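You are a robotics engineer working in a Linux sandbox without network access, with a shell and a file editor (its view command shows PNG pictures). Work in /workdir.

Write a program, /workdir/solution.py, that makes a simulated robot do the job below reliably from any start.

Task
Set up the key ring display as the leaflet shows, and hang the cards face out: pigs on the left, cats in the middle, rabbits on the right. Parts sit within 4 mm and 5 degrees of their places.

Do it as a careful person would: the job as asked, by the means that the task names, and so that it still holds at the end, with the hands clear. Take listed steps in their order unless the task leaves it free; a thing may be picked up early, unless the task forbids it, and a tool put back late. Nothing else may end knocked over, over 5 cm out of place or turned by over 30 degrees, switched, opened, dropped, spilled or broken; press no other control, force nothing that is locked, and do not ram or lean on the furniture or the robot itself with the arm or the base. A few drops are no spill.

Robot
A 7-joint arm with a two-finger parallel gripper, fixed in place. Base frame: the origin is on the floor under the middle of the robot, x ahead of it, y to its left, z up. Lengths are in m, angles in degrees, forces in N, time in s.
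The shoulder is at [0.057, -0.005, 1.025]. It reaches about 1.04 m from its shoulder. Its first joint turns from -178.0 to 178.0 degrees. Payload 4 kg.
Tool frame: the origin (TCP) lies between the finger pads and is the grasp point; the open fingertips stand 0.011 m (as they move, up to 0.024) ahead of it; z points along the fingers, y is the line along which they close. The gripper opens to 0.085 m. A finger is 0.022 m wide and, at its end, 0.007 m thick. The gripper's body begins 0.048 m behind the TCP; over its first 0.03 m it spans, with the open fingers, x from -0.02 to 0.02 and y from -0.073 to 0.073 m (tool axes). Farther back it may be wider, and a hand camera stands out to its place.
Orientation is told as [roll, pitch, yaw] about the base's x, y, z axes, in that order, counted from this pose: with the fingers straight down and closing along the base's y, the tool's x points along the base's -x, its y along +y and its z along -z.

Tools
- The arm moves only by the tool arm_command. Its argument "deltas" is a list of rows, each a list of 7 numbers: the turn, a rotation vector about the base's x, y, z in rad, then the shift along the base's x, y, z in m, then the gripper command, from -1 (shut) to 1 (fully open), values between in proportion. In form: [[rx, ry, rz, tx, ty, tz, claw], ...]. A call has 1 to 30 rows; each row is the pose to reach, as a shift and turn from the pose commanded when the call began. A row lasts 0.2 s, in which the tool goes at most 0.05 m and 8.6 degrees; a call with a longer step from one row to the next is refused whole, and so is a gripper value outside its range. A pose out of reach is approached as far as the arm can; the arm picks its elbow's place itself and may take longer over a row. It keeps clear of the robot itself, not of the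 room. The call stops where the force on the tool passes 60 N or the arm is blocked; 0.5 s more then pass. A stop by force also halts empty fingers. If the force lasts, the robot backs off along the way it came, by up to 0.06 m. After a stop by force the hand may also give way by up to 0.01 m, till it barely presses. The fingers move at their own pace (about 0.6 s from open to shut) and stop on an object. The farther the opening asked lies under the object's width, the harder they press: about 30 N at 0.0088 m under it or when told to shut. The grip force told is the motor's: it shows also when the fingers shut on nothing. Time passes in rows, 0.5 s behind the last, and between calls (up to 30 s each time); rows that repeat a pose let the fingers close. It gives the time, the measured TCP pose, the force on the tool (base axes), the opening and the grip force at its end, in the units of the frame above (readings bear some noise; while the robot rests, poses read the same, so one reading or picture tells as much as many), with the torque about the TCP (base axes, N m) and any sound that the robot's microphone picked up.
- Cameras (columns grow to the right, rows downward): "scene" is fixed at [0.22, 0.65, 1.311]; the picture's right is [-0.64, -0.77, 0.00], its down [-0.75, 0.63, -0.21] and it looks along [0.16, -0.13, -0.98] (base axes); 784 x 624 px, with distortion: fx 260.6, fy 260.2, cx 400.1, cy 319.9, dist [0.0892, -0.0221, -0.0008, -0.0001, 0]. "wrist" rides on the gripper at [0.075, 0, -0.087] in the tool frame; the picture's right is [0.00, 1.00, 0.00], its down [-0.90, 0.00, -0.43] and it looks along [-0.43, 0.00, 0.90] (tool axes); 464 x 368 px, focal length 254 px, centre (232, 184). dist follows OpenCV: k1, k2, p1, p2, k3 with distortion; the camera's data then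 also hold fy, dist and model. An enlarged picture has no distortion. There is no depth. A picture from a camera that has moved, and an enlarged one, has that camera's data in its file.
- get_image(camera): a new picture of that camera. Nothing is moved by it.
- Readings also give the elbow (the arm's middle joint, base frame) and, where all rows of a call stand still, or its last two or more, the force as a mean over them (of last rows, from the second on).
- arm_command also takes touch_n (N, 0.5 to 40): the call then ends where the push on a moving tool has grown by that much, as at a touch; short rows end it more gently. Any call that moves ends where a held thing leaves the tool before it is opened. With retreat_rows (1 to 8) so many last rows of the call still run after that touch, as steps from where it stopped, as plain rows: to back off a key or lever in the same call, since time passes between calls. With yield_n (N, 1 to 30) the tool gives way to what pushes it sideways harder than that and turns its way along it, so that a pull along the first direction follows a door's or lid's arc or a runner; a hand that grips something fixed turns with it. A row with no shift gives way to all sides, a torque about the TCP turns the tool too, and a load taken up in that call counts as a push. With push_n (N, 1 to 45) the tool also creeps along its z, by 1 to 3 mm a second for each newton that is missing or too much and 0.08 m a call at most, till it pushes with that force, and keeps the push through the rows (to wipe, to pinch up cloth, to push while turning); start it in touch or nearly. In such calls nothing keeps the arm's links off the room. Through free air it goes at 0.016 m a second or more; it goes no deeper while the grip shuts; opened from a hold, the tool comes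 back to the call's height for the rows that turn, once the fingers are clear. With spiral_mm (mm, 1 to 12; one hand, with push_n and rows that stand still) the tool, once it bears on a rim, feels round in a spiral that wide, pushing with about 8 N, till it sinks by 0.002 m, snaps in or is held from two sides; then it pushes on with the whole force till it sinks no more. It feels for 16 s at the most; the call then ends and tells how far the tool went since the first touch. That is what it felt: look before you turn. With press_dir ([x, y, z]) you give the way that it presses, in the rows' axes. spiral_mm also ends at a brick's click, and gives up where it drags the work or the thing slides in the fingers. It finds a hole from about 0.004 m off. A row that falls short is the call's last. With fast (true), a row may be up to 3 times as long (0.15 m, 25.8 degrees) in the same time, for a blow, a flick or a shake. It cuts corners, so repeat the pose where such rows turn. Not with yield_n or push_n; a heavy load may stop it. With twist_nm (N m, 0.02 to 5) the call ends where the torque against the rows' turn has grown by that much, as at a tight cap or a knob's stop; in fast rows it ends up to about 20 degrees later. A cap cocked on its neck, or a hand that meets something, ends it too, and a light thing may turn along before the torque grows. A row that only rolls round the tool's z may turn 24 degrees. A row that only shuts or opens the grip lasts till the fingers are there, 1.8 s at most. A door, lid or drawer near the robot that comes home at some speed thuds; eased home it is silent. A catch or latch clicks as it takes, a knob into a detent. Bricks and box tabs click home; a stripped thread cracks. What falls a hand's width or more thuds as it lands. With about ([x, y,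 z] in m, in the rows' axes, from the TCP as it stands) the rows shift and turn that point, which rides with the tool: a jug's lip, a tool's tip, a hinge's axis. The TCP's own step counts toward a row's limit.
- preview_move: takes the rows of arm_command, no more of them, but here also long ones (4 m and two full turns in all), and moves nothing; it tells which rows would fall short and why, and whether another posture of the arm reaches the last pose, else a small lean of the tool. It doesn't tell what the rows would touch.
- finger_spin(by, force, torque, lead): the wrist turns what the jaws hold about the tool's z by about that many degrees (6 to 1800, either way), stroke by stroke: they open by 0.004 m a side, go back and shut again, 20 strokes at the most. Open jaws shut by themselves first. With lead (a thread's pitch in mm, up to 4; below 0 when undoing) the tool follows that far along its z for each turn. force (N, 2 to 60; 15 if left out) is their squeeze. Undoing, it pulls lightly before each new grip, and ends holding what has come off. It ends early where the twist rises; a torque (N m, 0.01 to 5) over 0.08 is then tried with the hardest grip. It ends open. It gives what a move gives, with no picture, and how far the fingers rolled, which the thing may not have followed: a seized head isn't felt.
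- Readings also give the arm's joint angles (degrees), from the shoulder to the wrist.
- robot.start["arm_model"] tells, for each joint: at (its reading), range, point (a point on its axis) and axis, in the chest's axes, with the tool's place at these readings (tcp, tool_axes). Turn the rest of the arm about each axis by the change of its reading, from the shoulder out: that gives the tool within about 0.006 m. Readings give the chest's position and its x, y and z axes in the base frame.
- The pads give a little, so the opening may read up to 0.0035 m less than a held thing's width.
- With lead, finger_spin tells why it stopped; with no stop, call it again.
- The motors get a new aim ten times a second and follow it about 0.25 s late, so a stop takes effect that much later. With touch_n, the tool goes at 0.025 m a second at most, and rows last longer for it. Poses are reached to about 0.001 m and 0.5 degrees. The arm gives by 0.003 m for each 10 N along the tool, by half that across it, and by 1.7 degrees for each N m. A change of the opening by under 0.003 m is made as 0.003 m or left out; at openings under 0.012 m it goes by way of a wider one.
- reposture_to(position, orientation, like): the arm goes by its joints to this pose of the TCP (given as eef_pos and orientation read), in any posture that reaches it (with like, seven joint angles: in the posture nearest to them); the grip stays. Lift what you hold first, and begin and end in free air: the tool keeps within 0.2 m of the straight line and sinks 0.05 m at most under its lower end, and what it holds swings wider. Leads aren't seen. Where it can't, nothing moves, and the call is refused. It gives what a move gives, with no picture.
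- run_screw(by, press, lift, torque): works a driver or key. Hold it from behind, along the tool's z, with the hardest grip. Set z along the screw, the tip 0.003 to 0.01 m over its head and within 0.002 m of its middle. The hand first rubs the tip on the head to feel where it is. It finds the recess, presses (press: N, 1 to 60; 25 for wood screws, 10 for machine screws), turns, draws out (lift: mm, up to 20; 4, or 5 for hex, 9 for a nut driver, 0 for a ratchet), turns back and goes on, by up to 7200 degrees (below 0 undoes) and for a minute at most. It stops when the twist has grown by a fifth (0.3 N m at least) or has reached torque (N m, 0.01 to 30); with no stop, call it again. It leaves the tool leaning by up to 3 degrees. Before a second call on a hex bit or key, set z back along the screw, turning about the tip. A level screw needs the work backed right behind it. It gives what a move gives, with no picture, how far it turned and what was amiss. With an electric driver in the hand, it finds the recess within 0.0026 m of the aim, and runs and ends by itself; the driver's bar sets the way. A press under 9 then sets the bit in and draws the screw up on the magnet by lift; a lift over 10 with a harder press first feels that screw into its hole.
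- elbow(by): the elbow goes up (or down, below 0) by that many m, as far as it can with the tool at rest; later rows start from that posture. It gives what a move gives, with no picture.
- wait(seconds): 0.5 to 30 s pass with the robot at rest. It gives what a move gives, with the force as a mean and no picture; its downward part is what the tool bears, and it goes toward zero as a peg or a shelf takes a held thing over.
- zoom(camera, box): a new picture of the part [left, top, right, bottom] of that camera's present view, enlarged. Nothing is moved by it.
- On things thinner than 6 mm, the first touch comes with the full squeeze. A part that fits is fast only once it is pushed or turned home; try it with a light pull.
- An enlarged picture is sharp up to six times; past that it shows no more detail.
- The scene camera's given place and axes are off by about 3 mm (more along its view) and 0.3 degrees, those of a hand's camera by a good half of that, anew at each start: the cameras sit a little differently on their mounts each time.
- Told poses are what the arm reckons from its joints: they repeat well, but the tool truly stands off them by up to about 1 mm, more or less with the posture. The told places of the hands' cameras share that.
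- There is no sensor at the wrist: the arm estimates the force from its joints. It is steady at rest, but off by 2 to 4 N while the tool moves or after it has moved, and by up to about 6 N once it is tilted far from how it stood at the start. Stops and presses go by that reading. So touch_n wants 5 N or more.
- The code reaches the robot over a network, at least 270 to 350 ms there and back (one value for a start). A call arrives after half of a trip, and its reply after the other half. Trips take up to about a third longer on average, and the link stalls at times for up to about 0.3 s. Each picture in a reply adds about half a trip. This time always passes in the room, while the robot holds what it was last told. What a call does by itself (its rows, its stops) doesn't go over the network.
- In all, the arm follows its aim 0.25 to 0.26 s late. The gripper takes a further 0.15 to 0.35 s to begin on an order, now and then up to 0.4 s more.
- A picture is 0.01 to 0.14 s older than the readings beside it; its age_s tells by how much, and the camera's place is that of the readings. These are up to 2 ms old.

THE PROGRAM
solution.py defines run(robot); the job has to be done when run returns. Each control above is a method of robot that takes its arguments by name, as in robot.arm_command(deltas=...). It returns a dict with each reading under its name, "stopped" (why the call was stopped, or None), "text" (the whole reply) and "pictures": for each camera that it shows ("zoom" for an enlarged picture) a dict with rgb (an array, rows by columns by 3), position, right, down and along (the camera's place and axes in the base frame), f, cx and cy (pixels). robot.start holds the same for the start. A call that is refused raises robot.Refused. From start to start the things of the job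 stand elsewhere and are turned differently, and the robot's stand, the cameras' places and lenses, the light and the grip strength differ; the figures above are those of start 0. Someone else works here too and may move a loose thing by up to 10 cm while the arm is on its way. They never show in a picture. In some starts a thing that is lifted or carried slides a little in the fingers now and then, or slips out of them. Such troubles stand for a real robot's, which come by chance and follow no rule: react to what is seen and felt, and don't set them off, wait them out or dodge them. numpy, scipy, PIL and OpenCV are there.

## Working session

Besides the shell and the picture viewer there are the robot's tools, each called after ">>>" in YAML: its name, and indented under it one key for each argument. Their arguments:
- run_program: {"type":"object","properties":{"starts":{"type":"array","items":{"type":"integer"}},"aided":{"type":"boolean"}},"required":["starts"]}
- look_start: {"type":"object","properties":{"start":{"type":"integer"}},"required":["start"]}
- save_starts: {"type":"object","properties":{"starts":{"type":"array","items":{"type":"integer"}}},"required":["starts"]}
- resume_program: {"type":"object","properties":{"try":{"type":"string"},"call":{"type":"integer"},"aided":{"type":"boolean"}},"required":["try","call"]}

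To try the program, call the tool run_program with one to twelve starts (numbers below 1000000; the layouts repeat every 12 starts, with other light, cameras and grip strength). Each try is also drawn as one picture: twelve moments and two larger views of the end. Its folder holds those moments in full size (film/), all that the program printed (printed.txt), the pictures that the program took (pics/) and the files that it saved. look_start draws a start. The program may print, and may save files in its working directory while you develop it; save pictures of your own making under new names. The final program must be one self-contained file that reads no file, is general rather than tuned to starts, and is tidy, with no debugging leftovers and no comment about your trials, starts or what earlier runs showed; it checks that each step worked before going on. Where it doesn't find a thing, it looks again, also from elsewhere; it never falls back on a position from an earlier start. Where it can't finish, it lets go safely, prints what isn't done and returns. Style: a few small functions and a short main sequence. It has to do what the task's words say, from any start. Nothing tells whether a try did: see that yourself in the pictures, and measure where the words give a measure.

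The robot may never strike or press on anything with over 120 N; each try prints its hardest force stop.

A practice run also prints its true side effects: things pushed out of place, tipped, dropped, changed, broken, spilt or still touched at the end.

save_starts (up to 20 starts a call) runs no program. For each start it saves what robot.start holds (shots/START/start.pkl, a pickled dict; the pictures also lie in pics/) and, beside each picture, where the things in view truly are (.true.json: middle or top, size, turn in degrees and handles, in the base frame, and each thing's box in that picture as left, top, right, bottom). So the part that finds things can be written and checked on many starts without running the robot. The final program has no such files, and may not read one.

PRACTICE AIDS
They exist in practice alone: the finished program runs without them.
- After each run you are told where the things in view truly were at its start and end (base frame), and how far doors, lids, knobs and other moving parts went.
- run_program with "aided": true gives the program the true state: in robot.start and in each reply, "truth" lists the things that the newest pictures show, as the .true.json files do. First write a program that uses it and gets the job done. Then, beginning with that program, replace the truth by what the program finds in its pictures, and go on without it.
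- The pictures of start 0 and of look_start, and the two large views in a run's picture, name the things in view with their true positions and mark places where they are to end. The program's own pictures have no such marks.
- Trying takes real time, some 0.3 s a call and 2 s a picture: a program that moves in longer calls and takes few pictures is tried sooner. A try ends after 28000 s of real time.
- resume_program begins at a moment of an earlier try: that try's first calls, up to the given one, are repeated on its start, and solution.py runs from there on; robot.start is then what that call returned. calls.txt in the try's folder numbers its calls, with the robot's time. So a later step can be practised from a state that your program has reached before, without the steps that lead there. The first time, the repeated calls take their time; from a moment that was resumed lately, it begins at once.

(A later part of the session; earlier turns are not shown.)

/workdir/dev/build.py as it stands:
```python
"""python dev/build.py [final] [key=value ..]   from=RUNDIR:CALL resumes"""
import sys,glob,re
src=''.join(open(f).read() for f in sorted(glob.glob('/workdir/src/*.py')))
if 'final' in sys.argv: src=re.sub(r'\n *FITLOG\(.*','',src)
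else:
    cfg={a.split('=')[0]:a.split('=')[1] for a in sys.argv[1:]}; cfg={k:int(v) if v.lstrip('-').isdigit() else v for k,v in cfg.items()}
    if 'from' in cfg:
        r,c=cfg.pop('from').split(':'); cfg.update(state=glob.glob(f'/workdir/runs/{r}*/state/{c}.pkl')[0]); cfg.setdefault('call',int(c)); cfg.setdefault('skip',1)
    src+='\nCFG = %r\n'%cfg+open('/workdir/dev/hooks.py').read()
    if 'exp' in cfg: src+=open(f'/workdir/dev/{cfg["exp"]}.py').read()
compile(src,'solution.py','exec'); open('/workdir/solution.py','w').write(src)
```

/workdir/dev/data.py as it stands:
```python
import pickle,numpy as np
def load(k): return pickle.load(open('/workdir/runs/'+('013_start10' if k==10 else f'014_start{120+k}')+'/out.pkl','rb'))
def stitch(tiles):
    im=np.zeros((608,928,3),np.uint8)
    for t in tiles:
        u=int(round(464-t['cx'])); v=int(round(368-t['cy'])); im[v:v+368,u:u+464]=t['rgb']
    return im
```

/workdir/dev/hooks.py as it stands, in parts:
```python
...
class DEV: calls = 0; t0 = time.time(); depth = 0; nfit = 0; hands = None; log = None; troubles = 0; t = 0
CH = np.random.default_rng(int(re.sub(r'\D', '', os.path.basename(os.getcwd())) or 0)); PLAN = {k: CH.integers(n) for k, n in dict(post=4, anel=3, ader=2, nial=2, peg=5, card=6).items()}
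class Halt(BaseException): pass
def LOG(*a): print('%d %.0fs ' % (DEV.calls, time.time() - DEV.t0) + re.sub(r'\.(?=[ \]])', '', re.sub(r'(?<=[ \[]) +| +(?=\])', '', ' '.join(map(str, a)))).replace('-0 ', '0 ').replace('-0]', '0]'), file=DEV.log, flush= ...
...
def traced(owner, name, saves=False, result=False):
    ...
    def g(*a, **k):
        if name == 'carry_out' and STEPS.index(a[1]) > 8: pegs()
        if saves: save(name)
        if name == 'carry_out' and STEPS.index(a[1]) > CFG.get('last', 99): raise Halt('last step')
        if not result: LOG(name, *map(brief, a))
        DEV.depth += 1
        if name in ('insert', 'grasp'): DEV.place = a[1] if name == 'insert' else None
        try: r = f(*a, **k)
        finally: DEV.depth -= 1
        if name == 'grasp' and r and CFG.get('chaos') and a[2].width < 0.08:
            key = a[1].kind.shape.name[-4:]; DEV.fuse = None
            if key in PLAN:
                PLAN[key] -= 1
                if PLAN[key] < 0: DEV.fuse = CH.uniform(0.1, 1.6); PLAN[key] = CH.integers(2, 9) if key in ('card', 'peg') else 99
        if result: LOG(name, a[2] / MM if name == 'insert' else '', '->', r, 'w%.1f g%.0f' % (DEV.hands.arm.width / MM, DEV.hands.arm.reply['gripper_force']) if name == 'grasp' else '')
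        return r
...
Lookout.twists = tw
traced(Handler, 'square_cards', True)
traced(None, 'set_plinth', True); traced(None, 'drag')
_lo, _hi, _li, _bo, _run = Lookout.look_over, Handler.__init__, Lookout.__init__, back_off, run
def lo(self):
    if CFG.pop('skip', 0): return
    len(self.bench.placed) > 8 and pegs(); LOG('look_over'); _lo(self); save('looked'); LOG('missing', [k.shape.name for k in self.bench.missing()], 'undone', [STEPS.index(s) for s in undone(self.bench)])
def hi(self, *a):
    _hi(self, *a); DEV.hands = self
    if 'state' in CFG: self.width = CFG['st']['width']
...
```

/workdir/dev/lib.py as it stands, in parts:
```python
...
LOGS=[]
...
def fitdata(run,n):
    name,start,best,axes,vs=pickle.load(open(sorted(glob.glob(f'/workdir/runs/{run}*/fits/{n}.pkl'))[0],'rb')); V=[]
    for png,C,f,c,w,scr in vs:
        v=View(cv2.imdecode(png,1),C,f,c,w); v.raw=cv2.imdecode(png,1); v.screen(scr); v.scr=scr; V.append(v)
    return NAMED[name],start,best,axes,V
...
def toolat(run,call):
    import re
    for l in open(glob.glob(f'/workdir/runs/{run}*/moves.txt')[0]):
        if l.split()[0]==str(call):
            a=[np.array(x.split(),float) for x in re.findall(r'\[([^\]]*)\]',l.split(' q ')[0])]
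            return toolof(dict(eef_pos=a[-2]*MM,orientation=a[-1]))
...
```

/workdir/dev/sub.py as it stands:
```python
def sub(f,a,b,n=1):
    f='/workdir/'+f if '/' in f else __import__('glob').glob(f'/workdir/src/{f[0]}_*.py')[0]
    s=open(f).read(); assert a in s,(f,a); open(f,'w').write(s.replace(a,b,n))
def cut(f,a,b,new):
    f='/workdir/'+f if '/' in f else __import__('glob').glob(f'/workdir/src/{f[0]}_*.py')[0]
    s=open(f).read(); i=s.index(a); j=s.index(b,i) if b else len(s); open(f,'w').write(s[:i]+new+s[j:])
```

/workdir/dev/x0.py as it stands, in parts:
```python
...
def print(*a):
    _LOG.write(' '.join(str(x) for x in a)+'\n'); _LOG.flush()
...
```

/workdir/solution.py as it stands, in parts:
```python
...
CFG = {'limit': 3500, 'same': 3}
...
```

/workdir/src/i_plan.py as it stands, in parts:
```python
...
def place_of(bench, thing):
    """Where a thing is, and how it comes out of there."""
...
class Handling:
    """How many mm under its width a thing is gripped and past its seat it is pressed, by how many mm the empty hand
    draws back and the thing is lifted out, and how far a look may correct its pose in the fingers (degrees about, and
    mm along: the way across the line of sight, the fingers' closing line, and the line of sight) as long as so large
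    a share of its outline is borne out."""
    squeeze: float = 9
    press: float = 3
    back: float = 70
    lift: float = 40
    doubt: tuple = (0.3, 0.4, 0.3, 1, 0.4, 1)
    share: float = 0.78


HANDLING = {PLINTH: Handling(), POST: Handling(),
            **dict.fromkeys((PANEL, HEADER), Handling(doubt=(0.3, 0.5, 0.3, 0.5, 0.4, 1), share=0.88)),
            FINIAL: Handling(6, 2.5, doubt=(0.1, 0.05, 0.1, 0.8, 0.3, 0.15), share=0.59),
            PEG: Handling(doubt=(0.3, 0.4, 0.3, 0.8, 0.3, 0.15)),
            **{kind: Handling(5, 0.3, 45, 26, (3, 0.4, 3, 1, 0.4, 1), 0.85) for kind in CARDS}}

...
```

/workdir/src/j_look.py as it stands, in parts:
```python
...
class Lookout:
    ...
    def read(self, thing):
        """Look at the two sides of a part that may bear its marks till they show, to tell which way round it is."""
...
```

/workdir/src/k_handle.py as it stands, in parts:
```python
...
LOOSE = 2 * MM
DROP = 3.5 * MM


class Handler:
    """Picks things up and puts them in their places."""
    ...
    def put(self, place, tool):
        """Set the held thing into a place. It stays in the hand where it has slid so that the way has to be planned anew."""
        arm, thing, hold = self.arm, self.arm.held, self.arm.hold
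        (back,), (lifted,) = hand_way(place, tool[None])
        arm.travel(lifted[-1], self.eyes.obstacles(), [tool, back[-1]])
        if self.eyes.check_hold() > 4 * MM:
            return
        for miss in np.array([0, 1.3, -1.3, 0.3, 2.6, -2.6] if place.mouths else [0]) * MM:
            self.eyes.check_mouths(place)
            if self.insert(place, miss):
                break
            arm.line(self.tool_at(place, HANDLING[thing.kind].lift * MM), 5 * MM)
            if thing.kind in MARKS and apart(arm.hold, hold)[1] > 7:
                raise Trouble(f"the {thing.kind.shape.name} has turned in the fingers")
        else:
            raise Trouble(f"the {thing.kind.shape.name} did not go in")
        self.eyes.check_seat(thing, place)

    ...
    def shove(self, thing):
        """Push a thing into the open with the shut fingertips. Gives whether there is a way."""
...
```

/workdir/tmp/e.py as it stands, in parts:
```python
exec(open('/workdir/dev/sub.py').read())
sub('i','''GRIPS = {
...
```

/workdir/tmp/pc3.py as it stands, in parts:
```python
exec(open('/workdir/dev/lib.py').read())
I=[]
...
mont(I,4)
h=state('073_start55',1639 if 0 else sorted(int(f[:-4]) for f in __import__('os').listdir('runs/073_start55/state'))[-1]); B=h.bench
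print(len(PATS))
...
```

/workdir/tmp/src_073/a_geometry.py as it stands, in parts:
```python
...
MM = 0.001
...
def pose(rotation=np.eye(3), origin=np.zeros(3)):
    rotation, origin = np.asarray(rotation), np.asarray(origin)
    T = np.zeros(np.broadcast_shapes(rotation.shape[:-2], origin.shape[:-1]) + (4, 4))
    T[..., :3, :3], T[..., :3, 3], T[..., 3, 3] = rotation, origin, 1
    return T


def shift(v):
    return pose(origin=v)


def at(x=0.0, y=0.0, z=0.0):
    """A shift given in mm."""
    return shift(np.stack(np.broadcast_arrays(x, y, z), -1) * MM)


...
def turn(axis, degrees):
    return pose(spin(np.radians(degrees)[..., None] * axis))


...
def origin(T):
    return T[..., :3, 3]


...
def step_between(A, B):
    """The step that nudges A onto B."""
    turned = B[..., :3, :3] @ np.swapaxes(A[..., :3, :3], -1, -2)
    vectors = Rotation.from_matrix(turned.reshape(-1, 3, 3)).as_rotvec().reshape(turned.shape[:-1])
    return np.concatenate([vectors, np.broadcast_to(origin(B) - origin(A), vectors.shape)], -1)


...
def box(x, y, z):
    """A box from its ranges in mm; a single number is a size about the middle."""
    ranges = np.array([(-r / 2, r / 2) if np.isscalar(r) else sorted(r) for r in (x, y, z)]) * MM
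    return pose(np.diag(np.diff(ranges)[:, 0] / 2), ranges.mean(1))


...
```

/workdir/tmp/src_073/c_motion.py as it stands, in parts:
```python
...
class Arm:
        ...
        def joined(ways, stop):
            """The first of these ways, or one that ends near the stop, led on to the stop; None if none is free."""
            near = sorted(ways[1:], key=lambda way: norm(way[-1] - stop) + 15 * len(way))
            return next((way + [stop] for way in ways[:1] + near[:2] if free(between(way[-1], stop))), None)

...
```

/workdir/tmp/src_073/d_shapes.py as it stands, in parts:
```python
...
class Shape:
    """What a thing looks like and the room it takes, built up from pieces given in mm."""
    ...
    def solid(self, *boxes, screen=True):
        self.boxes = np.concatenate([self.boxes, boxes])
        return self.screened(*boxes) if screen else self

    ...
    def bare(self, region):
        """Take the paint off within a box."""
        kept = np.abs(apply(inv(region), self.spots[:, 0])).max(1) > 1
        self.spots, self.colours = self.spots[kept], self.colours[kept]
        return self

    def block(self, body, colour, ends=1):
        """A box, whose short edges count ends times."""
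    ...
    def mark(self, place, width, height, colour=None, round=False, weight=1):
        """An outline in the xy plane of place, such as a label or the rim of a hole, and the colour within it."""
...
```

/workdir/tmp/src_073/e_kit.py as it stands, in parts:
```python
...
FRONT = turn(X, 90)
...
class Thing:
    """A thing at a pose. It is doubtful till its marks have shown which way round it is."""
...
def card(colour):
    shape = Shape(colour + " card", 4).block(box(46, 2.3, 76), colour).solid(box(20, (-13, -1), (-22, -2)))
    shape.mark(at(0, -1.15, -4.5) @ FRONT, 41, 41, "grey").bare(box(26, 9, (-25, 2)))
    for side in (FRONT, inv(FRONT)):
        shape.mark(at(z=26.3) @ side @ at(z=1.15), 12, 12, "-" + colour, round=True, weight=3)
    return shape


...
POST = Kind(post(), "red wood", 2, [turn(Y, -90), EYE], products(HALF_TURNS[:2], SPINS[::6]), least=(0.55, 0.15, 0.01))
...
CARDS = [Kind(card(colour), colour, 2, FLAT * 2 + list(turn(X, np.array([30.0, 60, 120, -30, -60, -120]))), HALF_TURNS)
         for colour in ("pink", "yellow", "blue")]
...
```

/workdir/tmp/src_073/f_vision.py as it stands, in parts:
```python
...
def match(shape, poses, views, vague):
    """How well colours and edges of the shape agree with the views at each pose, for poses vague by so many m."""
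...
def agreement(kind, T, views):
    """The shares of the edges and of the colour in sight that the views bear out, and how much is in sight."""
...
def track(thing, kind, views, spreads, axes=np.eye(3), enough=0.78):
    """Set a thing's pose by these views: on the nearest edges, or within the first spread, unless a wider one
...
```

```bash
cd /workdir; export OMP_NUM_THREADS=1 OPENBLAS_NUM_THREADS=1; cat > tmp/t1.py <<'E'
exec(open('/workdir/dev/lib.py').read())
kind,start,best,axes,V=fitdata('073_start55',476)
def card2(colour,ends):
    shape = Shape(colour + " card", 4).block(box(46, 2.3, 76), colour,ends).solid(box(20, (-13, -1), (-22, -2)))
    shape.mark(at(0, -1.15, -4.5) @ FRONT, 41, 41, "grey").bare(box(26, 9, (-25, 2)))
    for side in (FRONT, inv(FRONT)):
        shape.mark(at(z=26.3) @ side @ at(z=1.15), 12, 12, "-" + colour, round=True, weight=3)
    return shape
tool=toolat('073_start55',1201); print(origin(inv(tool)@start)/MM)
h=HANDLING[kind]; close = h.doubt * np.repeat([np.radians(1), MM], 3)
wider = np.array([np.append(close[:3] * [1, 5, 1], [4 * MM, close[4], 4 * MM]), np.append(np.minimum(30 * close[:3], [0.05, 0.17, 0.05]), [0.01, MM, 0.01])])
for ends in (1,4):
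  for piv in (0,1):
    K=replace(kind,shape=card2('blue',ends))
    for _ in range(5):
        pivot=tool@at(z=12) if piv else start
        hold=inv(pivot)@start; t=Thing(replace(K,shape=joined((K.shape,hold))),pivot); LOGS.clear()
        m=track(t,t.kind,V,[close,*wider],axes,h.share); T=t.pose@hold; d=step_between(start,T).reshape(2,3)@axes
        print(ends,piv,len(LOGS),agreement(K,T,V)[0].round(2),match(K.shape,T[None],V,0.5*MM).round(2),np.degrees(d[0]).round(1),(d[1]/MM).round(1),'pad',((origin(T@inv(start)@tool@at(z=12))-origin(tool@at(z=12)))@tool[:3,:3]/MM).round(1))
E
python tmp/t1.py
```

```text
[ 1.09 -0.02 29.9 ]
1 0 4 0.84 [0.73] [-0.1 -0.  -0. ] [-0.  -0.   0.1] pad [-0.1 -0.   0.1]
1 0 4 0.97 [1.1] [ 0.1 -4.6 -0. ] [-3.2  0.2 10.5] pad [-6.9  0.2  7.2]
1 0 4 0.84 [0.73] [-0.1 -0.  -0. ] [-0.  -0.   0.1] pad [-0.1 -0.   0.1]
1 0 4 0.84 [0.73] [-0.1 -0.  -0. ] [-0.  -0.   0.1] pad [-0.1 -0.   0. ]
1 0 4 0.9 [0.72] [ 2.8 -3.  -0.1] [-2.2  0.4  8.6] pad [-5.5  1.1  6.1]
1 1 4 0.84 [0.73] [-0. -0. -0.] [-0.  -0.   0.1] pad [-0.1 -0.   0. ]
1 1 4 0.97 [1.1] [-0.2 -4.6 -0. ] [-3.2 -0.2 10.1] pad [-6.7 -0.3  6.8]
1 1 4 0.84 [0.73] [-0. -0. -0.] [-0.  -0.   0.1] pad [-0.1 -0.   0. ]
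1 1 4 0.97 [1.1] [ 0.1 -4.6 -0. ] [-3.2 -0.2 10.7] pad [-7.  -0.2  7.3]
1 1 4 0.84 [0.73] [-0. -0. -0.] [-0.  -0.   0.1] pad [-0.1 -0.   0. ]
4 0 4 0.85 [0.75] [ 0. -0. -0.] [-0.  -0.  -0.3] pad [ 0.1  0.  -0.3]
4 0 4 0.95 [1.04] [ 0.4 -4.7 -0. ] [-3.  -0.2 -0.4] pad [-0.8 -0.1 -1.9]
4 0 4 0.85 [0.75] [ 0. -0. -0.] [-0.  -0.  -0.3] pad [ 0.1  0.  -0.3]
4 0 4 0.85 [0.75] [ 0. -0. -0.] [-0.  -0.  -0.3] pad [ 0.1  0.  -0.3]
4 0 3 0.89 [0.73] [ 0.  -3.1  0. ] [-2.1 -0.  -0.3] pad [-0.6 -0.  -1.4]
4 1 4 0.85 [0.75] [ 0. -0. -0.] [-0.  -0.  -0.3] pad [ 0.1 -0.  -0.3]
4 1 4 0.85 [0.75] [ 0. -0. -0.] [-0.  -0.  -0.3] pad [ 0.1 -0.  -0.3]
4 1 4 0.92 [1.05] [ 0.2 -4.6 -0. ] [-3.2 -0.6 11.3] pad [-7.3 -0.6  7.8]
4 1 4 0.85 [0.75] [ 0. -0. -0.] [-0.  -0.  -0.3] pad [ 0.1 -0.  -0.3]
4 1 4 0.85 [0.75] [ 0. -0. -0.] [-0.  -0.  -0.3] pad [ 0.1 -0.  -0.3]
```

```bash
cd /workdir; export OMP_NUM_THREADS=1 OPENBLAS_NUM_THREADS=1; cat > tmp/t2.py <<'E'
exec(open('/workdir/dev/lib.py').read())
import re,os,collections
def card2(colour,ends):
    shape = Shape(colour + " card", 4).block(box(46, 2.3, 76), colour,ends).solid(box(20, (-13, -1), (-22, -2)))
    shape.mark(at(0, -1.15, -4.5) @ FRONT, 41, 41, "grey").bare(box(26, 9, (-25, 2)))
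    for side in (FRONT, inv(FRONT)):
        shape.mark(at(z=26.3) @ side @ at(z=1.15), 12, 12, "-" + colour, round=True, weight=3)
    return shape
for k in CARDS: k.shape=card2(k.colour,5)
N=collections.Counter(); SH=[]
for run in sorted(glob.glob('runs/073_*'))+sorted(glob.glob('runs/068_*')):
    run=os.path.basename(run); cs=sorted(int(f[:-4]) for f in os.listdir(f'runs/{run}/state')); lens=pickle.load(open(f'runs/{run}/state/{cs[1]}.pkl','rb'))['cam']['lens']
    held=None; last=None; L=open(f'runs/{run}/log.txt').read().split('\n')
    for l in L:
        p=l.split()
        if len(p)<3: continue
        if p[2]=='grasp' and 'True' in l: held=True
        if p[2] in('release','TROUBLE'): held=None
        m=re.match(r'fit#(\d+)',p[2])
        if m and held and 'card' in l and p[0]!=last:
            last=p[0]
            try: kind,start,best,axes,V=fitdata(run,m[1])
            except Exception: continue
            if np.allclose(axes,np.eye(3)): continue
            pads=V[0].camera@inv(lens)@at(z=12)
            s,a=np.reshape(np.meshgrid(np.arange(0,13,1.),np.arange(-20,20.1,0.5)),(2,-1))
            poses=shift(-Z*s[:,None]*MM)@pads@turn(Y,a)@inv(pads)@start
            sc=match(kind.shape,poses,V,0.7*MM); near=(s<2)&(abs(a)<1.1); r=sc.max()/sc[near].max(); N[min(int((r-1)*20),6)]+=1
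            SH.append([float(re.findall(r'\[([\d.]+)',l)[0]),agreement(kind,best,V)[0]])
            if r>1.1: print(run,p[0],m[1],'ratio %.2f'%r,s[sc.argmax()],a[sc.argmax()],re.findall(r'\[[^\]]*\]',l)[:3],flush=True)
print(N); SH=np.array(SH); print(np.percentile(SH,[2,10,30,50,90],axis=0).T)
E
time python tmp/t2.py
```

```text
073_start45 515 227 ratio 1.23 4.0 11.0 ['[0.9 0.97]', '[-0.2 0.3 -0.1]', '[0.8 0.1 0.6]']
073_start46 693 260 ratio 1.18 0.0 -2.0 ['[0.82 0.95]', '[0 -0.3 0]', '[0.7 0.1 0.6]']
073_start46 736 276 ratio 1.38 0.0 10.0 ['[0.47 0.74]', '[0.2 0.6 0.1]', '[0.2 -0.5 0.9]']
073_start47 468 213 ratio 1.19 8.0 4.0 ['[0.77 0.9]', '[0.3 -0.4 0.3]', '[0.5 -0.2 1]']
073_start52 561 255 ratio 1.12 2.0 4.0 ['[0.64 0.86]', '[-1.5 -0.4 0.3]', '[0.1 0 1]']
073_start52 775 330 ratio 1.14 4.0 11.5 ['[0.87 0.95]', '[0 0.1 -0.4]', '[0.8 0 0.5]']
073_start52 782 331 ratio 1.21 3.0 0.0 ['[0.88 1]', '[-0.2 0.3 0]', '[-0.4 0 1]']
073_start52 858 376 ratio 1.13 0.0 6.0 ['[0.86 0.99]', '[-0.9 0.1 1]', '[1.5 0.3 0.2]']
073_start54 692 282 ratio 1.32 0.0 4.5 ['[0.52 0.86]', '[0.8 -0.4 -0.7]', '[-0.7 0 -0.9]']
073_start54 736 295 ratio 1.19 0.0 -2.5 ['[0.43 0.72]', '[0.9 -0.5 -0.1]', '[-0.2 -0.5 -0.1]']
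073_start54 992 426 ratio 1.12 0.0 3.5 ['[0.7 1]', '[1.1 0.7 0.1]', '[0.7 -0.1 2.4]']
073_start55 819 295 ratio 1.29 3.0 11.0 ['[0.44 0.64]', '[-0.6 -0.1 0.6]', '[0.3 0.3 -0.4]']
073_start55 1206 480 ratio 1.68 12.0 -2.0 ['[0.96 1]', '[0.8 -0.4 0]', '[-0.3 0 0.1]']
073_start55 1213 484 ratio 1.37 8.0 -1.5 ['[0.97 1]', '[0 0 0]', '[0 0 0]']
073_start55 1225 492 ratio 1.37 8.0 -1.5 ['[0.96 1]', '[0 0 0]', '[0 0 0.1]']
073_start55 1237 500 ratio 1.37 8.0 -1.5 ['[0.97 1]', '[-0.1 0 0]', '[0 0 0]']
073_start55 1249 508 ratio 1.29 9.0 -1.5 ['[0.97 1]', '[-1 0 -0.2]', '[-0.1 0 0.1]']
073_start55 1261 516 ratio 1.31 8.0 -1.5 ['[0.97 1]', '[0 0 0]', '[0 0 0.1]']
073_start55 1273 524 ratio 1.35 8.0 -1.5 ['[0.96 1]', '[0 0 0]', '[0 0 0.1]']
073_start56 712 281 ratio 1.20 1.0 12.5 ['[0.51 0.9]', '[0 -0.1 1.4]', '[-0.4 -0.3 -0.1]']
073_start56 821 332 ratio 1.22 1.0 15.0 ['[0.93 1]', '[-0.8 -0.1 -0.3]', '[-1 0.4 0.2]']
073_start56 1091 444 ratio 1.12 0.0 2.5 ['[0.92 1]', '[-0.6 0.1 -0.1]', '[-0.6 0.2 1.1]']
068_start35 836 370 ratio 1.16 0.0 2.5 ['[0.92 1]', '[0.2 -0.2 -0.7]', '[-0.9 0 0.6]']
068_start37 645 237 ratio 1.30 0.0 9.0 ['[0.5 0.77]', '[-0.6 0.3 1.5]', '[0.1 -0.4 1.5]']
068_start37 722 265 ratio 1.15 1.0 6.5 ['[0.89 1]', '[-0.4 0.1 1]', '[1.4 0.2 0.3]']
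068_start39 539 238 ratio 1.11 0.0 -3.0 ['[0.91 1]', '[-0.1 0.5 0]', '[1 0.2 0.3]']
068_start43 531 261 ratio 1.14 0.0 -2.0 ['[0.71 1]', '[0.3 -0.3 0.5]', '[-0.2 0 -1.2]']
068_start44 614 290 ratio 1.38 0.0 13.5 ['[0.92 1]', '[0.2 0.2 0.4]', '[-0.8 0.1 0.8]']
068_start44 1122 505 ratio 1.13 0.0 2.0 ['[0.92 1]', '[0.2 0.3 0.6]', '[-0.5 0 0.9]']
Counter({0: 527, 6: 10, 1: 9, 2: 9, 4: 4, 3: 4, 5: 2})
[[0.63 0.86 0.89 0.91 0.94]
 [0.64 0.86 0.89 0.91 0.94]]
real	0m50.277s
user	0m47.087s
sys	0m2.915s
```

```bash
cd /workdir; export OMP_NUM_THREADS=1 OPENBLAS_NUM_THREADS=1; cat > tmp/e1.py <<'E'
exec(open('dev/sub.py').read())
sub('e','.block(box(46, 2.3, 76), colour)','.block(box(46, 2.3, 76), colour, 5)')
sub('i','''    a share of its outline is borne out."""''','''    a share of its outline is borne out; and how often it is offered to a mouth with one grip."""''')
sub('i','''    share: float = 0.78
''','''    share: float = 0.78
    tries: int = 6
''')
sub('i','share=0.88)','share=0.88, tries=3)')
sub('i','(3, 0.4, 3, 1, 0.4, 1), 0.85)','(3, 0.4, 3, 1, 0.4, 1), 0.85, 2)')
sub('k','''np.array([0, 1.3, -1.3, 0.3, 2.6, -2.6] if place.mouths else [0]) * MM:''','''MISSES[:HANDLING[thing.kind].tries if place.mouths else 1]:''')
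sub('k','''DROP = 3.5 * MM
''','''DROP = 3.5 * MM
MISSES = np.array([0, -1.3, 1.3, -0.5, -2.6, 2.6]) * MM
''')
sub('dev/hooks.py',"class Halt(BaseException)","""if CFG.get('chaos') == 2:
    PLAN = {k: CH.integers(dict(post=4, anel=2, ader=2, nial=2, peg=6, card=11)[k]) for k in CH.choice(list(PLAN), 2, False, [0.12, 0.12, 0.08, 0.13, 0.25, 0.3])}
class Halt(BaseException)""")
sub('dev/hooks.py',"if key in ('card', 'peg') else 99","if key in ('card', 'peg') and CFG['chaos'] == 1 else 99")
sub('dev/hooks.py',"traced(Handler, 'square_cards', True)","""traced(Handler, 'square_cards', True)
_fe = Handler.fetch
def fe(self, things, *a, **k):
    if CFG.get('chaos') and DEV.troubles and not getattr(DEV, 'shoved', 0) and not self.arm.held:
        for t in things:
            if t.kind is not POST and t.kind not in CARDS and not place_of(self.bench, t).mouths and not getattr(DEV, 'shoved', 0): DEV.shoved = 1; LOG('TEST shove', self.shove(t))
    return _fe(self, things, *a, **k)
Handler.fetch = fe""")
E
python tmp/e1.py; python dev/build.py chaos=2 until=45
```

```text
(no output)
```

>>> run_program:
  starts: [57]
  aided: true

```text
start 57: the program ran to its end; ended at 155 s after 45 calls; force stops 0; side effects: none; picture: runs/074_start57/film.png
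truly, at the start (base frame, m): display plinth middle [0.262, 0.524, 0.764], turned -161.0 degrees; grooved post middle [-0.046, 0.659, 0.764], turned -48.0 degrees; grooved post middle [0.001, 0.705, 0.764], turned -48.0 degrees; peg panel middle [0.133, 0.841, 0.797], turned -45.0 degrees; dark wooden peg middle [0.349, 0.348, 0.78], turned -45.0 degrees; pig key ring card middle [0.618, 0.462, 0.744], turned 114.0 degrees; dark wooden peg middle [0.388, 0.309, 0.78], turned -45.0 degrees; cat key ring card middle [0.583, 0.344, 0.792], turned -45.0 degrees; dark wooden peg middle [0.426, 0.27, 0.78], turned -45.0 degrees; rabbit key ring card middle [0.476, 0.54, 0.756], turned 62.0 degrees; peg panel middle [0.094, 0.803, 0.797], turned -45.0 degrees; dark wooden peg middle [0.311, 0.31, 0.78], turned -45.0 degrees; pig key ring card middle [0.533, 0.295, 0.792], turned -45.0 degrees; dark wooden peg middle [0.349, 0.271, 0.78], turned -45.0 degrees; cat key ring card middle [0.421, 0.409, 0.792], turned -45.0 degrees; dark wooden peg middle [0.388, 0.232, 0.78], turned -45.0 degrees
truly, at the end (base frame, m): display plinth middle [0.274, 0.565, 0.764], turned -47.0 degrees; grooved post middle [-0.046, 0.659, 0.764], turned 30.0 degrees; grooved post middle [0.001, 0.705, 0.764], turned 30.0 degrees; peg panel middle [0.133, 0.841, 0.797], turned -45.0 degrees; dark wooden peg middle [0.349, 0.348, 0.78], turned -45.0 degrees; pig key ring card middle [0.618, 0.462, 0.744], turned 114.0 degrees; dark wooden peg middle [0.388, 0.309, 0.78], turned -45.0 degrees; cat key ring card middle [0.583, 0.344, 0.792], turned -45.0 degrees; dark wooden peg middle [0.426, 0.27, 0.78], turned -45.0 degrees; rabbit key ring card middle [0.476, 0.54, 0.756], turned 62.0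 degrees; peg panel middle [0.094, 0.803, 0.797], turned -45.0 degrees; dark wooden peg middle [0.311, 0.31, 0.78], turned -45.0 degrees; pig key ring card middle [0.533, 0.295, 0.792], turned -45.0 degrees; dark wooden peg middle [0.349, 0.271, 0.78], turned -45.0 degrees; cat key ring card middle [0.421, 0.409, 0.792], turned -45.0 degrees; dark wooden peg middle [0.388, 0.232, 0.78], turned -45.0 degrees
halt until
calls 45 real 155 cpu 88 troubles 0
```

```bash
cd /workdir; export OMP_NUM_THREADS=1 OPENBLAS_NUM_THREADS=1; cp -r src tmp/src_075; python dev/build.py chaos=2 limit=3500 same=4
```

```text
(no output)
```

>>> run_program:
  starts: [57,58,59,60,61,62,63,64]
  aided: true

```text
start 57: the program ran to its end; ended at 2270 s after 1181 calls; force stops 0; side effects: none; picture: runs/075_start57/film.png
truly, at the start (base frame, m): display plinth middle [0.262, 0.524, 0.764], turned -161.0 degrees; grooved post middle [-0.046, 0.659, 0.764], turned -48.0 degrees; grooved post middle [0.001, 0.705, 0.764], turned -48.0 degrees; peg panel middle [0.133, 0.841, 0.797], turned -45.0 degrees; dark wooden peg middle [0.349, 0.348, 0.78], turned -45.0 degrees; pig key ring card middle [0.618, 0.462, 0.744], turned 114.0 degrees; dark wooden peg middle [0.388, 0.309, 0.78], turned -45.0 degrees; cat key ring card middle [0.583, 0.344, 0.792], turned -45.0 degrees; dark wooden peg middle [0.426, 0.27, 0.78], turned -45.0 degrees; rabbit key ring card middle [0.476, 0.54, 0.756], turned 62.0 degrees; peg panel middle [0.094, 0.803, 0.797], turned -45.0 degrees; dark wooden peg middle [0.311, 0.31, 0.78], turned -45.0 degrees; pig key ring card middle [0.533, 0.295, 0.792], turned -45.0 degrees; dark wooden peg middle [0.349, 0.271, 0.78],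 turned -45.0 degrees; cat key ring card middle [0.421, 0.409, 0.792], turned -45.0 degrees; dark wooden peg middle [0.388, 0.232, 0.78], turned -45.0 degrees
truly, at the end (base frame, m): display plinth middle [0.268, 0.56, 0.764], turned -46.0 degrees; grooved post middle [0.201, 0.649, 0.866], turned -46.0 degrees; grooved post middle [0.353, 0.49, 0.866], turned 133.0 degrees; peg panel middle [0.277, 0.569, 0.905], turned -46.0 degrees; dark wooden peg middle [0.262, 0.554, 0.934], turned -54.0 degrees; pig key ring card middle [0.214, 0.594, 0.904], turned -46.0 degrees; dark wooden peg middle [0.304, 0.509, 0.849], turned -136.0 degrees; cat key ring card middle [0.259, 0.551, 0.821], turned -46.0 degrees; dark wooden peg middle [0.305, 0.509, 0.934], turned -48.0 degrees; rabbit key ring card middle [0.298, 0.503, 0.905], turned -47.0 degrees; peg panel middle [0.278, 0.569, 0.821], turned -46.0 degrees; dark wooden peg middle [0.219, 0.599, 0.85], turned 143.0 degrees; pig key ring card middle [0.216, 0.595, 0.821], turned -47.0 degrees; dark wooden peg middle [0.218, 0.598, 0.933], turned -52.0 degrees; cat key ring card middle [0.256, 0.548, 0.905], turned -49.0 degrees; dark wooden peg middle [0.263, 0.554, 0.85], turned 145.0 degrees
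Trouble: a thing slipped out of the fingers
Trouble: a thing slipped out of the fingers
The display is set up.
calls 1181 real 2194 cpu 287 troubles 2

start 58: the program ran to its end; ended at 1871 s after 550 calls; force stops 0; side effects: none; picture: runs/075_start58/film.png
truly, at the start (base frame, m): display plinth middle [0.35, 0.441, 0.764], turned 23.0 degrees; grooved post middle [0.067, 0.573, 0.764], turned -114.0 degrees; grooved post middle [0.114, 0.618, 0.764], turned -114.0 degrees; peg panel middle [0.249, 0.752, 0.797], turned -46.0 degrees; dark wooden peg middle [0.455, 0.255, 0.78], turned -46.0 degrees; pig key ring card middle [0.634, 0.304, 0.792], turned -46.0 degrees; dark wooden peg middle [0.493, 0.215, 0.78], turned -46.0 degrees; cat key ring card middle [0.689, 0.246, 0.792], turned -46.0 degrees; dark wooden peg middle [0.531, 0.175, 0.78], turned -46.0 degrees; rabbit key ring card middle [0.639, 0.45, 0.744], turned 134.0 degrees; peg panel middle [0.209, 0.714, 0.797], turned -46.0 degrees; dark wooden peg middle [0.416, 0.218, 0.78], turned -46.0 degrees; pig key ring card middle [0.594, 0.193, 0.756], turned -136.0 degrees; dark wooden peg middle [0.454, 0.178, 0.78], turned -46.0 degrees; cat key ring card middle [0.471, 0.344, 0.756], turned 164.0 degrees; dark wooden peg middle [0.492, 0.138, 0.78], turned -46.0 degrees
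truly, at the end (base frame, m): display plinth middle [0.35, 0.441, 0.764], turned 23.0 degrees; grooved post middle [0.067, 0.573, 0.764], turned -110.0 degrees; grooved post middle [0.114, 0.618, 0.764], turned -110.0 degrees; peg panel middle [0.249, 0.752, 0.797], turned -46.0 degrees; dark wooden peg middle [0.455, 0.255, 0.78], turned -46.0 degrees; pig key ring card middle [0.634, 0.304, 0.792], turned -46.0 degrees; dark wooden peg middle [0.493, 0.215, 0.78], turned -46.0 degrees; dark wooden peg middle [0.531, 0.175, 0.78], turned -46.0 degrees; rabbit key ring card middle [0.639, 0.45, 0.744], turned 134.0 degrees; peg panel middle [0.209, 0.714, 0.797], turned -46.0 degrees; dark wooden peg middle [0.416, 0.218, 0.78], turned -46.0 degrees; pig key ring card middle [0.594, 0.193, 0.756], turned -136.0 degrees; dark wooden peg middle [0.454, 0.178, 0.78], turned -46.0 degrees; cat key ring card middle [0.413, 0.337, 0.756], turned -149.0 degrees; dark wooden peg middle [0.492, 0.138, 0.78], turned -46.0 degrees; rabbit key ring card middle [0.532, 0.286, 0.76], turned 134.0 degrees
Trouble: the plinth does not get to its place
Trouble: the plinth does not get to its place
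Trouble: the plinth does not get to its place
Trouble: the plinth does not get to its place
Trouble: the plinth does not get to its place
halt troubles
calls 550 real 1577 cpu 318 troubles 5

start 59: the program ran to its end; ended at 2351 s after 1233 calls; force stops 0; side effects: none; picture: runs/075_start59/film.png
truly, at the start (base frame, m): display plinth middle [0.28, 0.413, 0.764], turned 83.0 degrees; grooved post middle [-0.04, 0.547, 0.764], turned -25.0 degrees; grooved post middle [0.004, 0.594, 0.764], turned -25.0 degrees; peg panel middle [0.131, 0.736, 0.797], turned -43.0 degrees; dark wooden peg middle [0.366, 0.252, 0.78], turned -43.0 degrees; pig key ring card middle [0.542, 0.312, 0.792], turned -43.0 degrees; dark wooden peg middle [0.407, 0.214, 0.78], turned -43.0 degrees; cat key ring card middle [0.632, 0.312, 0.756], turned 37.0 degrees; dark wooden peg middle [0.447, 0.177, 0.78], turned -43.0 degrees; rabbit key ring card middle [0.547, 0.409, 0.755], turned -157.0 degrees; peg panel middle [0.093, 0.696, 0.797], turned -43.0 degrees; dark wooden peg middle [0.33, 0.212, 0.78], turned -43.0 degrees; pig key ring card middle [0.649, 0.197, 0.754], turned 146.0 degrees; dark wooden peg middle [0.37, 0.175, 0.78], turned -43.0 degrees; cat key ring card middle [0.436, 0.315, 0.792], turned -43.0 degrees; dark wooden peg middle [0.41, 0.137, 0.78], turned -43.0 degrees
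truly, at the end (base frame, m): display plinth middle [0.321, 0.501, 0.764], turned -43.0 degrees; grooved post middle [0.249, 0.585, 0.866], turned -43.0 degrees; grooved post middle [0.411, 0.434, 0.866], turned 137.0 degrees; peg panel middle [0.331, 0.509, 0.905], turned -43.0 degrees; dark wooden peg middle [0.359, 0.451, 0.849], turned -47.0 degrees; pig key ring card middle [0.266, 0.533, 0.821], turned -42.0 degrees; dark wooden peg middle [0.314, 0.492, 0.849], turned -133.0 degrees; cat key ring card middle [0.309, 0.486, 0.905], turned -43.0 degrees; dark wooden peg middle [0.361, 0.451, 0.934], turned 52.0 degrees; rabbit key ring card middle [0.354, 0.444, 0.905], turned -42.0 degrees; peg panel middle [0.33, 0.51, 0.821], turned -43.0 degrees; dark wooden peg middle [0.27, 0.535, 0.934], turned -53.0 degrees; pig key ring card middle [0.266, 0.531, 0.905], turned -42.0 degrees; dark wooden peg middle [0.316, 0.493, 0.934], turned -35.0 degrees; cat key ring card middle [0.309, 0.486, 0.82], turned -42.0 degrees; dark wooden peg middle [0.27, 0.536, 0.85], turned -43.0 degrees
Trouble: a thing slipped out of the fingers
Trouble: a thing slipped out of the fingers
The display is set up.
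calls 1232 real 2122 cpu 235 troubles 2

start 60: the program ran to its end; ended at 2820 s after 1387 calls; force stops 0; side effects: none; picture: runs/075_start60/film.png
truly, at the start (base frame, m): display plinth middle [0.401, 0.472, 0.764], turned -133.0 degrees; grooved post middle [0.021, 0.632, 0.764], turned -1.0 degrees; grooved post middle [0.066, 0.679, 0.764], turned -1.0 degrees; peg panel middle [0.193, 0.821, 0.797], turned -43.0 degrees; dark wooden peg middle [0.428, 0.336, 0.78], turned -43.0 degrees; pig key ring card middle [0.608, 0.504, 0.754], turned -9.0 degrees; dark wooden peg middle [0.468, 0.299, 0.78], turned -43.0 degrees; cat key ring card middle [0.704, 0.333, 0.761], turned -110.0 degrees; dark wooden peg middle [0.508, 0.261, 0.78], turned -43.0 degrees; rabbit key ring card middle [0.545, 0.451, 0.792], turned -43.0 degrees; peg panel middle [0.155, 0.781, 0.797], turned -43.0 degrees; dark wooden peg middle [0.391, 0.297, 0.78], turned -43.0 degrees; pig key ring card middle [0.619, 0.279, 0.774], turned -31.0 degrees; dark wooden peg middle [0.431, 0.259, 0.78], turned -43.0 degrees; cat key ring card middle [0.497, 0.4, 0.792], turned -43.0 degrees; dark wooden peg middle [0.471, 0.222, 0.78], turned -43.0 degrees
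truly, at the end (base frame, m): display plinth middle [0.311, 0.516, 0.764], turned -44.0 degrees; grooved post middle [0.241, 0.601, 0.866], turned -44.0 degrees; grooved post middle [0.398, 0.448, 0.866], turned 136.0 degrees; peg panel middle [0.319, 0.525, 0.905], turned -44.0 degrees; dark wooden peg middle [0.348, 0.467, 0.934], turned 131.0 degrees; pig key ring card middle [0.256, 0.549, 0.821], turned -44.0 degrees; dark wooden peg middle [0.349, 0.465, 0.849], turned -49.0 degrees; cat key ring card middle [0.298, 0.504, 0.905], turned -42.0 degrees; dark wooden peg middle [0.303, 0.51, 0.934], turned -46.0 degrees; rabbit key ring card middle [0.343, 0.459, 0.82], turned -45.0 degrees; peg panel middle [0.32, 0.525, 0.821], turned -44.0 degrees; dark wooden peg middle [0.305, 0.51, 0.85], turned -135.0 degrees; pig key ring card middle [0.253, 0.546, 0.905], turned -46.0 degrees; dark wooden peg middle [0.26, 0.553, 0.85], turned -134.0 degrees; cat key ring card middle [0.3, 0.505, 0.821], turned -44.0 degrees; dark wooden peg middle [0.259, 0.553, 0.934], turned -135.0 degrees
Trouble: a thing slipped out of the fingers
Trouble: chaos
The display is set up.
calls 1380 real 2520 cpu 332 troubles 2

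start 61: the program ran to its end; ended at 3589 s after 1614 calls; force stops 0; side effects: none; picture: runs/075_start61/film.png
truly, at the start (base frame, m): display plinth middle [0.483, 0.574, 0.764], turned -134.0 degrees; grooved post middle [0.074, 0.601, 0.764], turned 37.0 degrees; grooved post middle [0.121, 0.646, 0.764], turned 37.0 degrees; peg panel middle [0.257, 0.779, 0.797], turned -47.0 degrees; dark wooden peg middle [0.461, 0.281, 0.78], turned -47.0 degrees; pig key ring card middle [0.622, 0.402, 0.764], turned -47.0 degrees; dark wooden peg middle [0.499, 0.241, 0.78], turned -47.0 degrees; cat key ring card middle [0.695, 0.272, 0.792], turned -47.0 degrees; dark wooden peg middle [0.537, 0.201, 0.78], turned -47.0 degrees; rabbit key ring card middle [0.585, 0.388, 0.792], turned -47.0 degrees; peg panel middle [0.217, 0.742, 0.797], turned -47.0 degrees; dark wooden peg middle [0.422, 0.244, 0.78], turned -47.0 degrees; pig key ring card middle [0.624, 0.192, 0.756], turned 48.0 degrees; dark wooden peg middle [0.46, 0.204, 0.78], turned -47.0 degrees; cat key ring card middle [0.554, 0.408, 0.779], turned 52.0 degrees; dark wooden peg middle [0.498, 0.164, 0.78], turned -47.0 degrees
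truly, at the end (base frame, m): display plinth middle [0.364, 0.475, 0.764], turned -48.0 degrees; grooved post middle [0.447, 0.401, 0.866], turned 132.0 degrees; grooved post middle [0.301, 0.566, 0.866], turned -48.0 degrees; peg panel middle [0.375, 0.482, 0.905], turned -48.0 degrees; dark wooden peg middle [0.318, 0.515, 0.935], turned -78.0 degrees; pig key ring card middle [0.031, 0.676, 0.756], turned 133.0 degrees; dark wooden peg middle [0.317, 0.515, 0.849], turned -138.0 degrees; cat key ring card middle [0.352, 0.463, 0.821], turned -50.0 degrees; dark wooden peg middle [0.4, 0.423, 0.85], turned -56.0 degrees; rabbit key ring card middle [0.395, 0.418, 0.821], turned -48.0 degrees; peg panel middle [0.374, 0.483, 0.821], turned -48.0 degrees; dark wooden peg middle [0.359, 0.469, 0.935], turned -52.0 degrees; pig key ring card middle [0.311, 0.509, 0.821], turned -48.0 degrees; dark wooden peg middle [0.388, 0.282, 0.753], turned 55.0 degrees; cat key ring card middle [0.515, 0.507, 0.756], turned -137.0 degrees; dark wooden peg middle [0.359, 0.469, 0.85], turned -139.0 degrees
Trouble: a thing slipped out of the fingers
Trouble: a thing slipped out of the fingers
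Trouble: the peg has gone astray
Trouble: a thing slipped out of the fingers
Trouble: a peg is not to be seen
Trouble: a peg is not to be seen
Trouble: a peg is not to be seen
Trouble: a peg is not to be seen
Trouble: a peg is not to be seen
halt troubles
calls 1613 real 3241 cpu 635 troubles 9

start 62: the program ran to its end; ended at 2425 s after 1352 calls; force stops 0; side effects: none; picture: runs/075_start62/film.png
truly, at the start (base frame, m): display plinth middle [0.329, 0.518, 0.764], turned -45.0 degrees; grooved post middle [-0.006, 0.593, 0.764], turned 37.0 degrees; grooved post middle [0.04, 0.639, 0.764], turned 37.0 degrees; peg panel middle [0.171, 0.777, 0.797], turned -45.0 degrees; dark wooden peg middle [0.392, 0.286, 0.78], turned -45.0 degrees; pig key ring card middle [0.569, 0.34, 0.792], turned -45.0 degrees; dark wooden peg middle [0.431, 0.247, 0.78], turned -45.0 degrees; cat key ring card middle [0.702, 0.295, 0.756], turned -131.0 degrees; dark wooden peg middle [0.47, 0.208, 0.78], turned -45.0 degrees; rabbit key ring card middle [0.512, 0.397, 0.792], turned -45.0 degrees; peg panel middle [0.132, 0.738, 0.797], turned -45.0 degrees; dark wooden peg middle [0.354, 0.248, 0.78], turned -45.0 degrees; pig key ring card middle [0.594, 0.196, 0.786], turned 118.0 degrees; dark wooden peg middle [0.393, 0.209, 0.78], turned -45.0 degrees; cat key ring card middle [0.463, 0.347, 0.792], turned -45.0 degrees; dark wooden peg middle [0.432, 0.17, 0.78], turned -45.0 degrees
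truly, at the end (base frame, m): display plinth middle [0.329, 0.517, 0.764], turned -45.0 degrees; grooved post middle [0.259, 0.604, 0.866], turned -45.0 degrees; grooved post middle [0.416, 0.449, 0.866], turned 135.0 degrees; peg panel middle [0.338, 0.526, 0.905], turned -45.0 degrees; dark wooden peg middle [0.278, 0.555, 0.85], turned -54.0 degrees; pig key ring card middle [0.274, 0.551, 0.821], turned -45.0 degrees; dark wooden peg middle [0.365, 0.467, 0.849], turned -50.0 degrees; cat key ring card middle [0.316, 0.505, 0.905], turned -45.0 degrees; dark wooden peg middle [0.367, 0.468, 0.934], turned 129.0 degrees; rabbit key ring card middle [0.359, 0.46, 0.82], turned -45.0 degrees; peg panel middle [0.337, 0.527, 0.821], turned -45.0 degrees; dark wooden peg middle [0.278, 0.555, 0.934], turned -49.0 degrees; pig key ring card middle [0.272, 0.549, 0.905], turned -45.0 degrees; dark wooden peg middle [0.322, 0.51, 0.849], turned -136.0 degrees; cat key ring card middle [0.316, 0.504, 0.821], turned -45.0 degrees; dark wooden peg middle [0.322, 0.511, 0.934], turned -44.0 degrees
Trouble: a thing slipped out of the fingers
Trouble: a thing slipped out of the fingers
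Trouble: the finial does not sit right
Trouble: the finial does not sit right
The display is set up.
calls 1350 real 2202 cpu 259 troubles 4

start 63: the program ran to its end; ended at 2859 s after 1463 calls; force stops 0; side effects: none; picture: runs/075_start63/film.png
truly, at the start (base frame, m): display plinth middle [0.225, 0.602, 0.764], turned -129.0 degrees; grooved post middle [-0.015, 0.682, 0.764], turned -155.0 degrees; grooved post middle [0.032, 0.726, 0.764], turned -155.0 degrees; peg panel middle [0.167, 0.86, 0.797], turned -47.0 degrees; dark wooden peg middle [0.373, 0.363, 0.78], turned -47.0 degrees; pig key ring card middle [0.551, 0.412, 0.792], turned -47.0 degrees; dark wooden peg middle [0.41, 0.323, 0.78], turned -47.0 degrees; cat key ring card middle [0.616, 0.309, 0.76], turned -149.0 degrees; dark wooden peg middle [0.448, 0.283, 0.78], turned -47.0 degrees; rabbit key ring card middle [0.496, 0.47, 0.792], turned -47.0 degrees; peg panel middle [0.127, 0.822, 0.797], turned -47.0 degrees; dark wooden peg middle [0.333, 0.326, 0.78], turned -47.0 degrees; pig key ring card middle [0.559, 0.203, 0.754], turned -57.0 degrees; dark wooden peg middle [0.371, 0.286, 0.78], turned -47.0 degrees; cat key ring card middle [0.451, 0.401, 0.761], turned 144.0 degrees; dark wooden peg middle [0.409, 0.246, 0.78], turned -47.0 degrees
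truly, at the end (base frame, m): display plinth middle [0.28, 0.561, 0.764], turned -47.0 degrees; grooved post middle [0.214, 0.65, 0.866], turned -47.0 degrees; grooved post middle [0.365, 0.489, 0.866], turned 133.0 degrees; peg panel middle [0.29, 0.568, 0.905], turned -47.0 degrees; dark wooden peg middle [0.274, 0.553, 0.934], turned 43.0 degrees; pig key ring card middle [0.226, 0.596, 0.821], turned -47.0 degrees; dark wooden peg middle [0.317, 0.509, 0.934], turned -38.0 degrees; cat key ring card middle [0.267, 0.546, 0.905], turned -47.0 degrees; dark wooden peg middle [0.232, 0.599, 0.934], turned 125.0 degrees; rabbit key ring card middle [0.31, 0.505, 0.821], turned -48.0 degrees; peg panel middle [0.289, 0.57, 0.821], turned -47.0 degrees; dark wooden peg middle [0.231, 0.601, 0.85], turned 143.0 degrees; pig key ring card middle [0.224, 0.591, 0.905], turned -46.0 degrees; dark wooden peg middle [0.316, 0.511, 0.85], turned -135.0 degrees; cat key ring card middle [0.265, 0.548, 0.821], turned -46.0 degrees; dark wooden peg middle [0.272, 0.555, 0.849], turned -137.0 degrees
Trouble: a thing slipped out of the fingers
Trouble: a thing slipped out of the fingers
Trouble: the blue card did not come out
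The display is set up.
calls 1458 real 2527 cpu 323 troubles 3

start 64: the program ran to its end; ended at 3048 s after 1425 calls; force stops 0; side effects: none; picture: runs/075_start64/film.png
truly, at the start (base frame, m): display plinth middle [0.263, 0.42, 0.764], turned -156.0 degrees; grooved post middle [0.004, 0.569, 0.764], turned -117.0 degrees; grooved post middle [0.05, 0.615, 0.764], turned -117.0 degrees; peg panel middle [0.18, 0.753, 0.797], turned -44.0 degrees; dark wooden peg middle [0.403, 0.264, 0.78], turned -44.0 degrees; pig key ring card middle [0.58, 0.319, 0.792], turned -44.0 degrees; dark wooden peg middle [0.443, 0.225, 0.78], turned -44.0 degrees; cat key ring card middle [0.681, 0.322, 0.755], turned -45.0 degrees; dark wooden peg middle [0.481, 0.186, 0.78], turned -45.0 degrees; rabbit key ring card middle [0.564, 0.376, 0.761], turned -35.0 degrees; peg panel middle [0.142, 0.714, 0.797], turned -44.0 degrees; dark wooden peg middle [0.366, 0.225, 0.78], turned -44.0 degrees; pig key ring card middle [0.664, 0.205, 0.756], turned 136.0 degrees; dark wooden peg middle [0.405, 0.186, 0.78], turned -44.0 degrees; cat key ring card middle [0.474, 0.325, 0.792], turned -44.0 degrees; dark wooden peg middle [0.444, 0.148, 0.78], turned -44.0 degrees
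truly, at the end (base frame, m): display plinth middle [0.334, 0.492, 0.764], turned -45.0 degrees; grooved post middle [0.265, 0.579, 0.866], turned -45.0 degrees; grooved post middle [0.42, 0.423, 0.866], turned 135.0 degrees; peg panel middle [0.342, 0.502, 0.905], turned -45.0 degrees; dark wooden peg middle [0.284, 0.531, 0.85], turned -49.0 degrees; pig key ring card middle [0.278, 0.525, 0.821], turned -49.0 degrees; dark wooden peg middle [0.327, 0.485, 0.849], turned -135.0 degrees; cat key ring card middle [0.205, 0.402, 0.756], turned -135.0 degrees; dark wooden peg middle [0.327, 0.487, 0.935], turned -23.0 degrees; rabbit key ring card middle [0.315, 0.33, 0.756], turned 45.0 degrees; peg panel middle [0.342, 0.501, 0.821], turned -45.0 degrees; dark wooden peg middle [0.37, 0.441, 0.85], turned -52.0 degrees; pig key ring card middle [0.102, 0.505, 0.756], turned -135.0 degrees; cat key ring card middle [0.322, 0.48, 0.821], turned -46.0 degrees; dark wooden peg middle [0.284, 0.531, 0.934], turned -42.0 degrees; rabbit key ring card middle [0.366, 0.436, 0.821], turned -46.0 degrees
Trouble: a thing slipped out of the fingers
Trouble: a thing slipped out of the fingers
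Trouble: a peg is not to be seen
Trouble: a peg is not to be seen
Trouble: a peg is not to be seen
Trouble: the peg has gone astray
Trouble: a peg is not to be seen
halt troubles
calls 1423 real 2644 cpu 469 troubles 7
```

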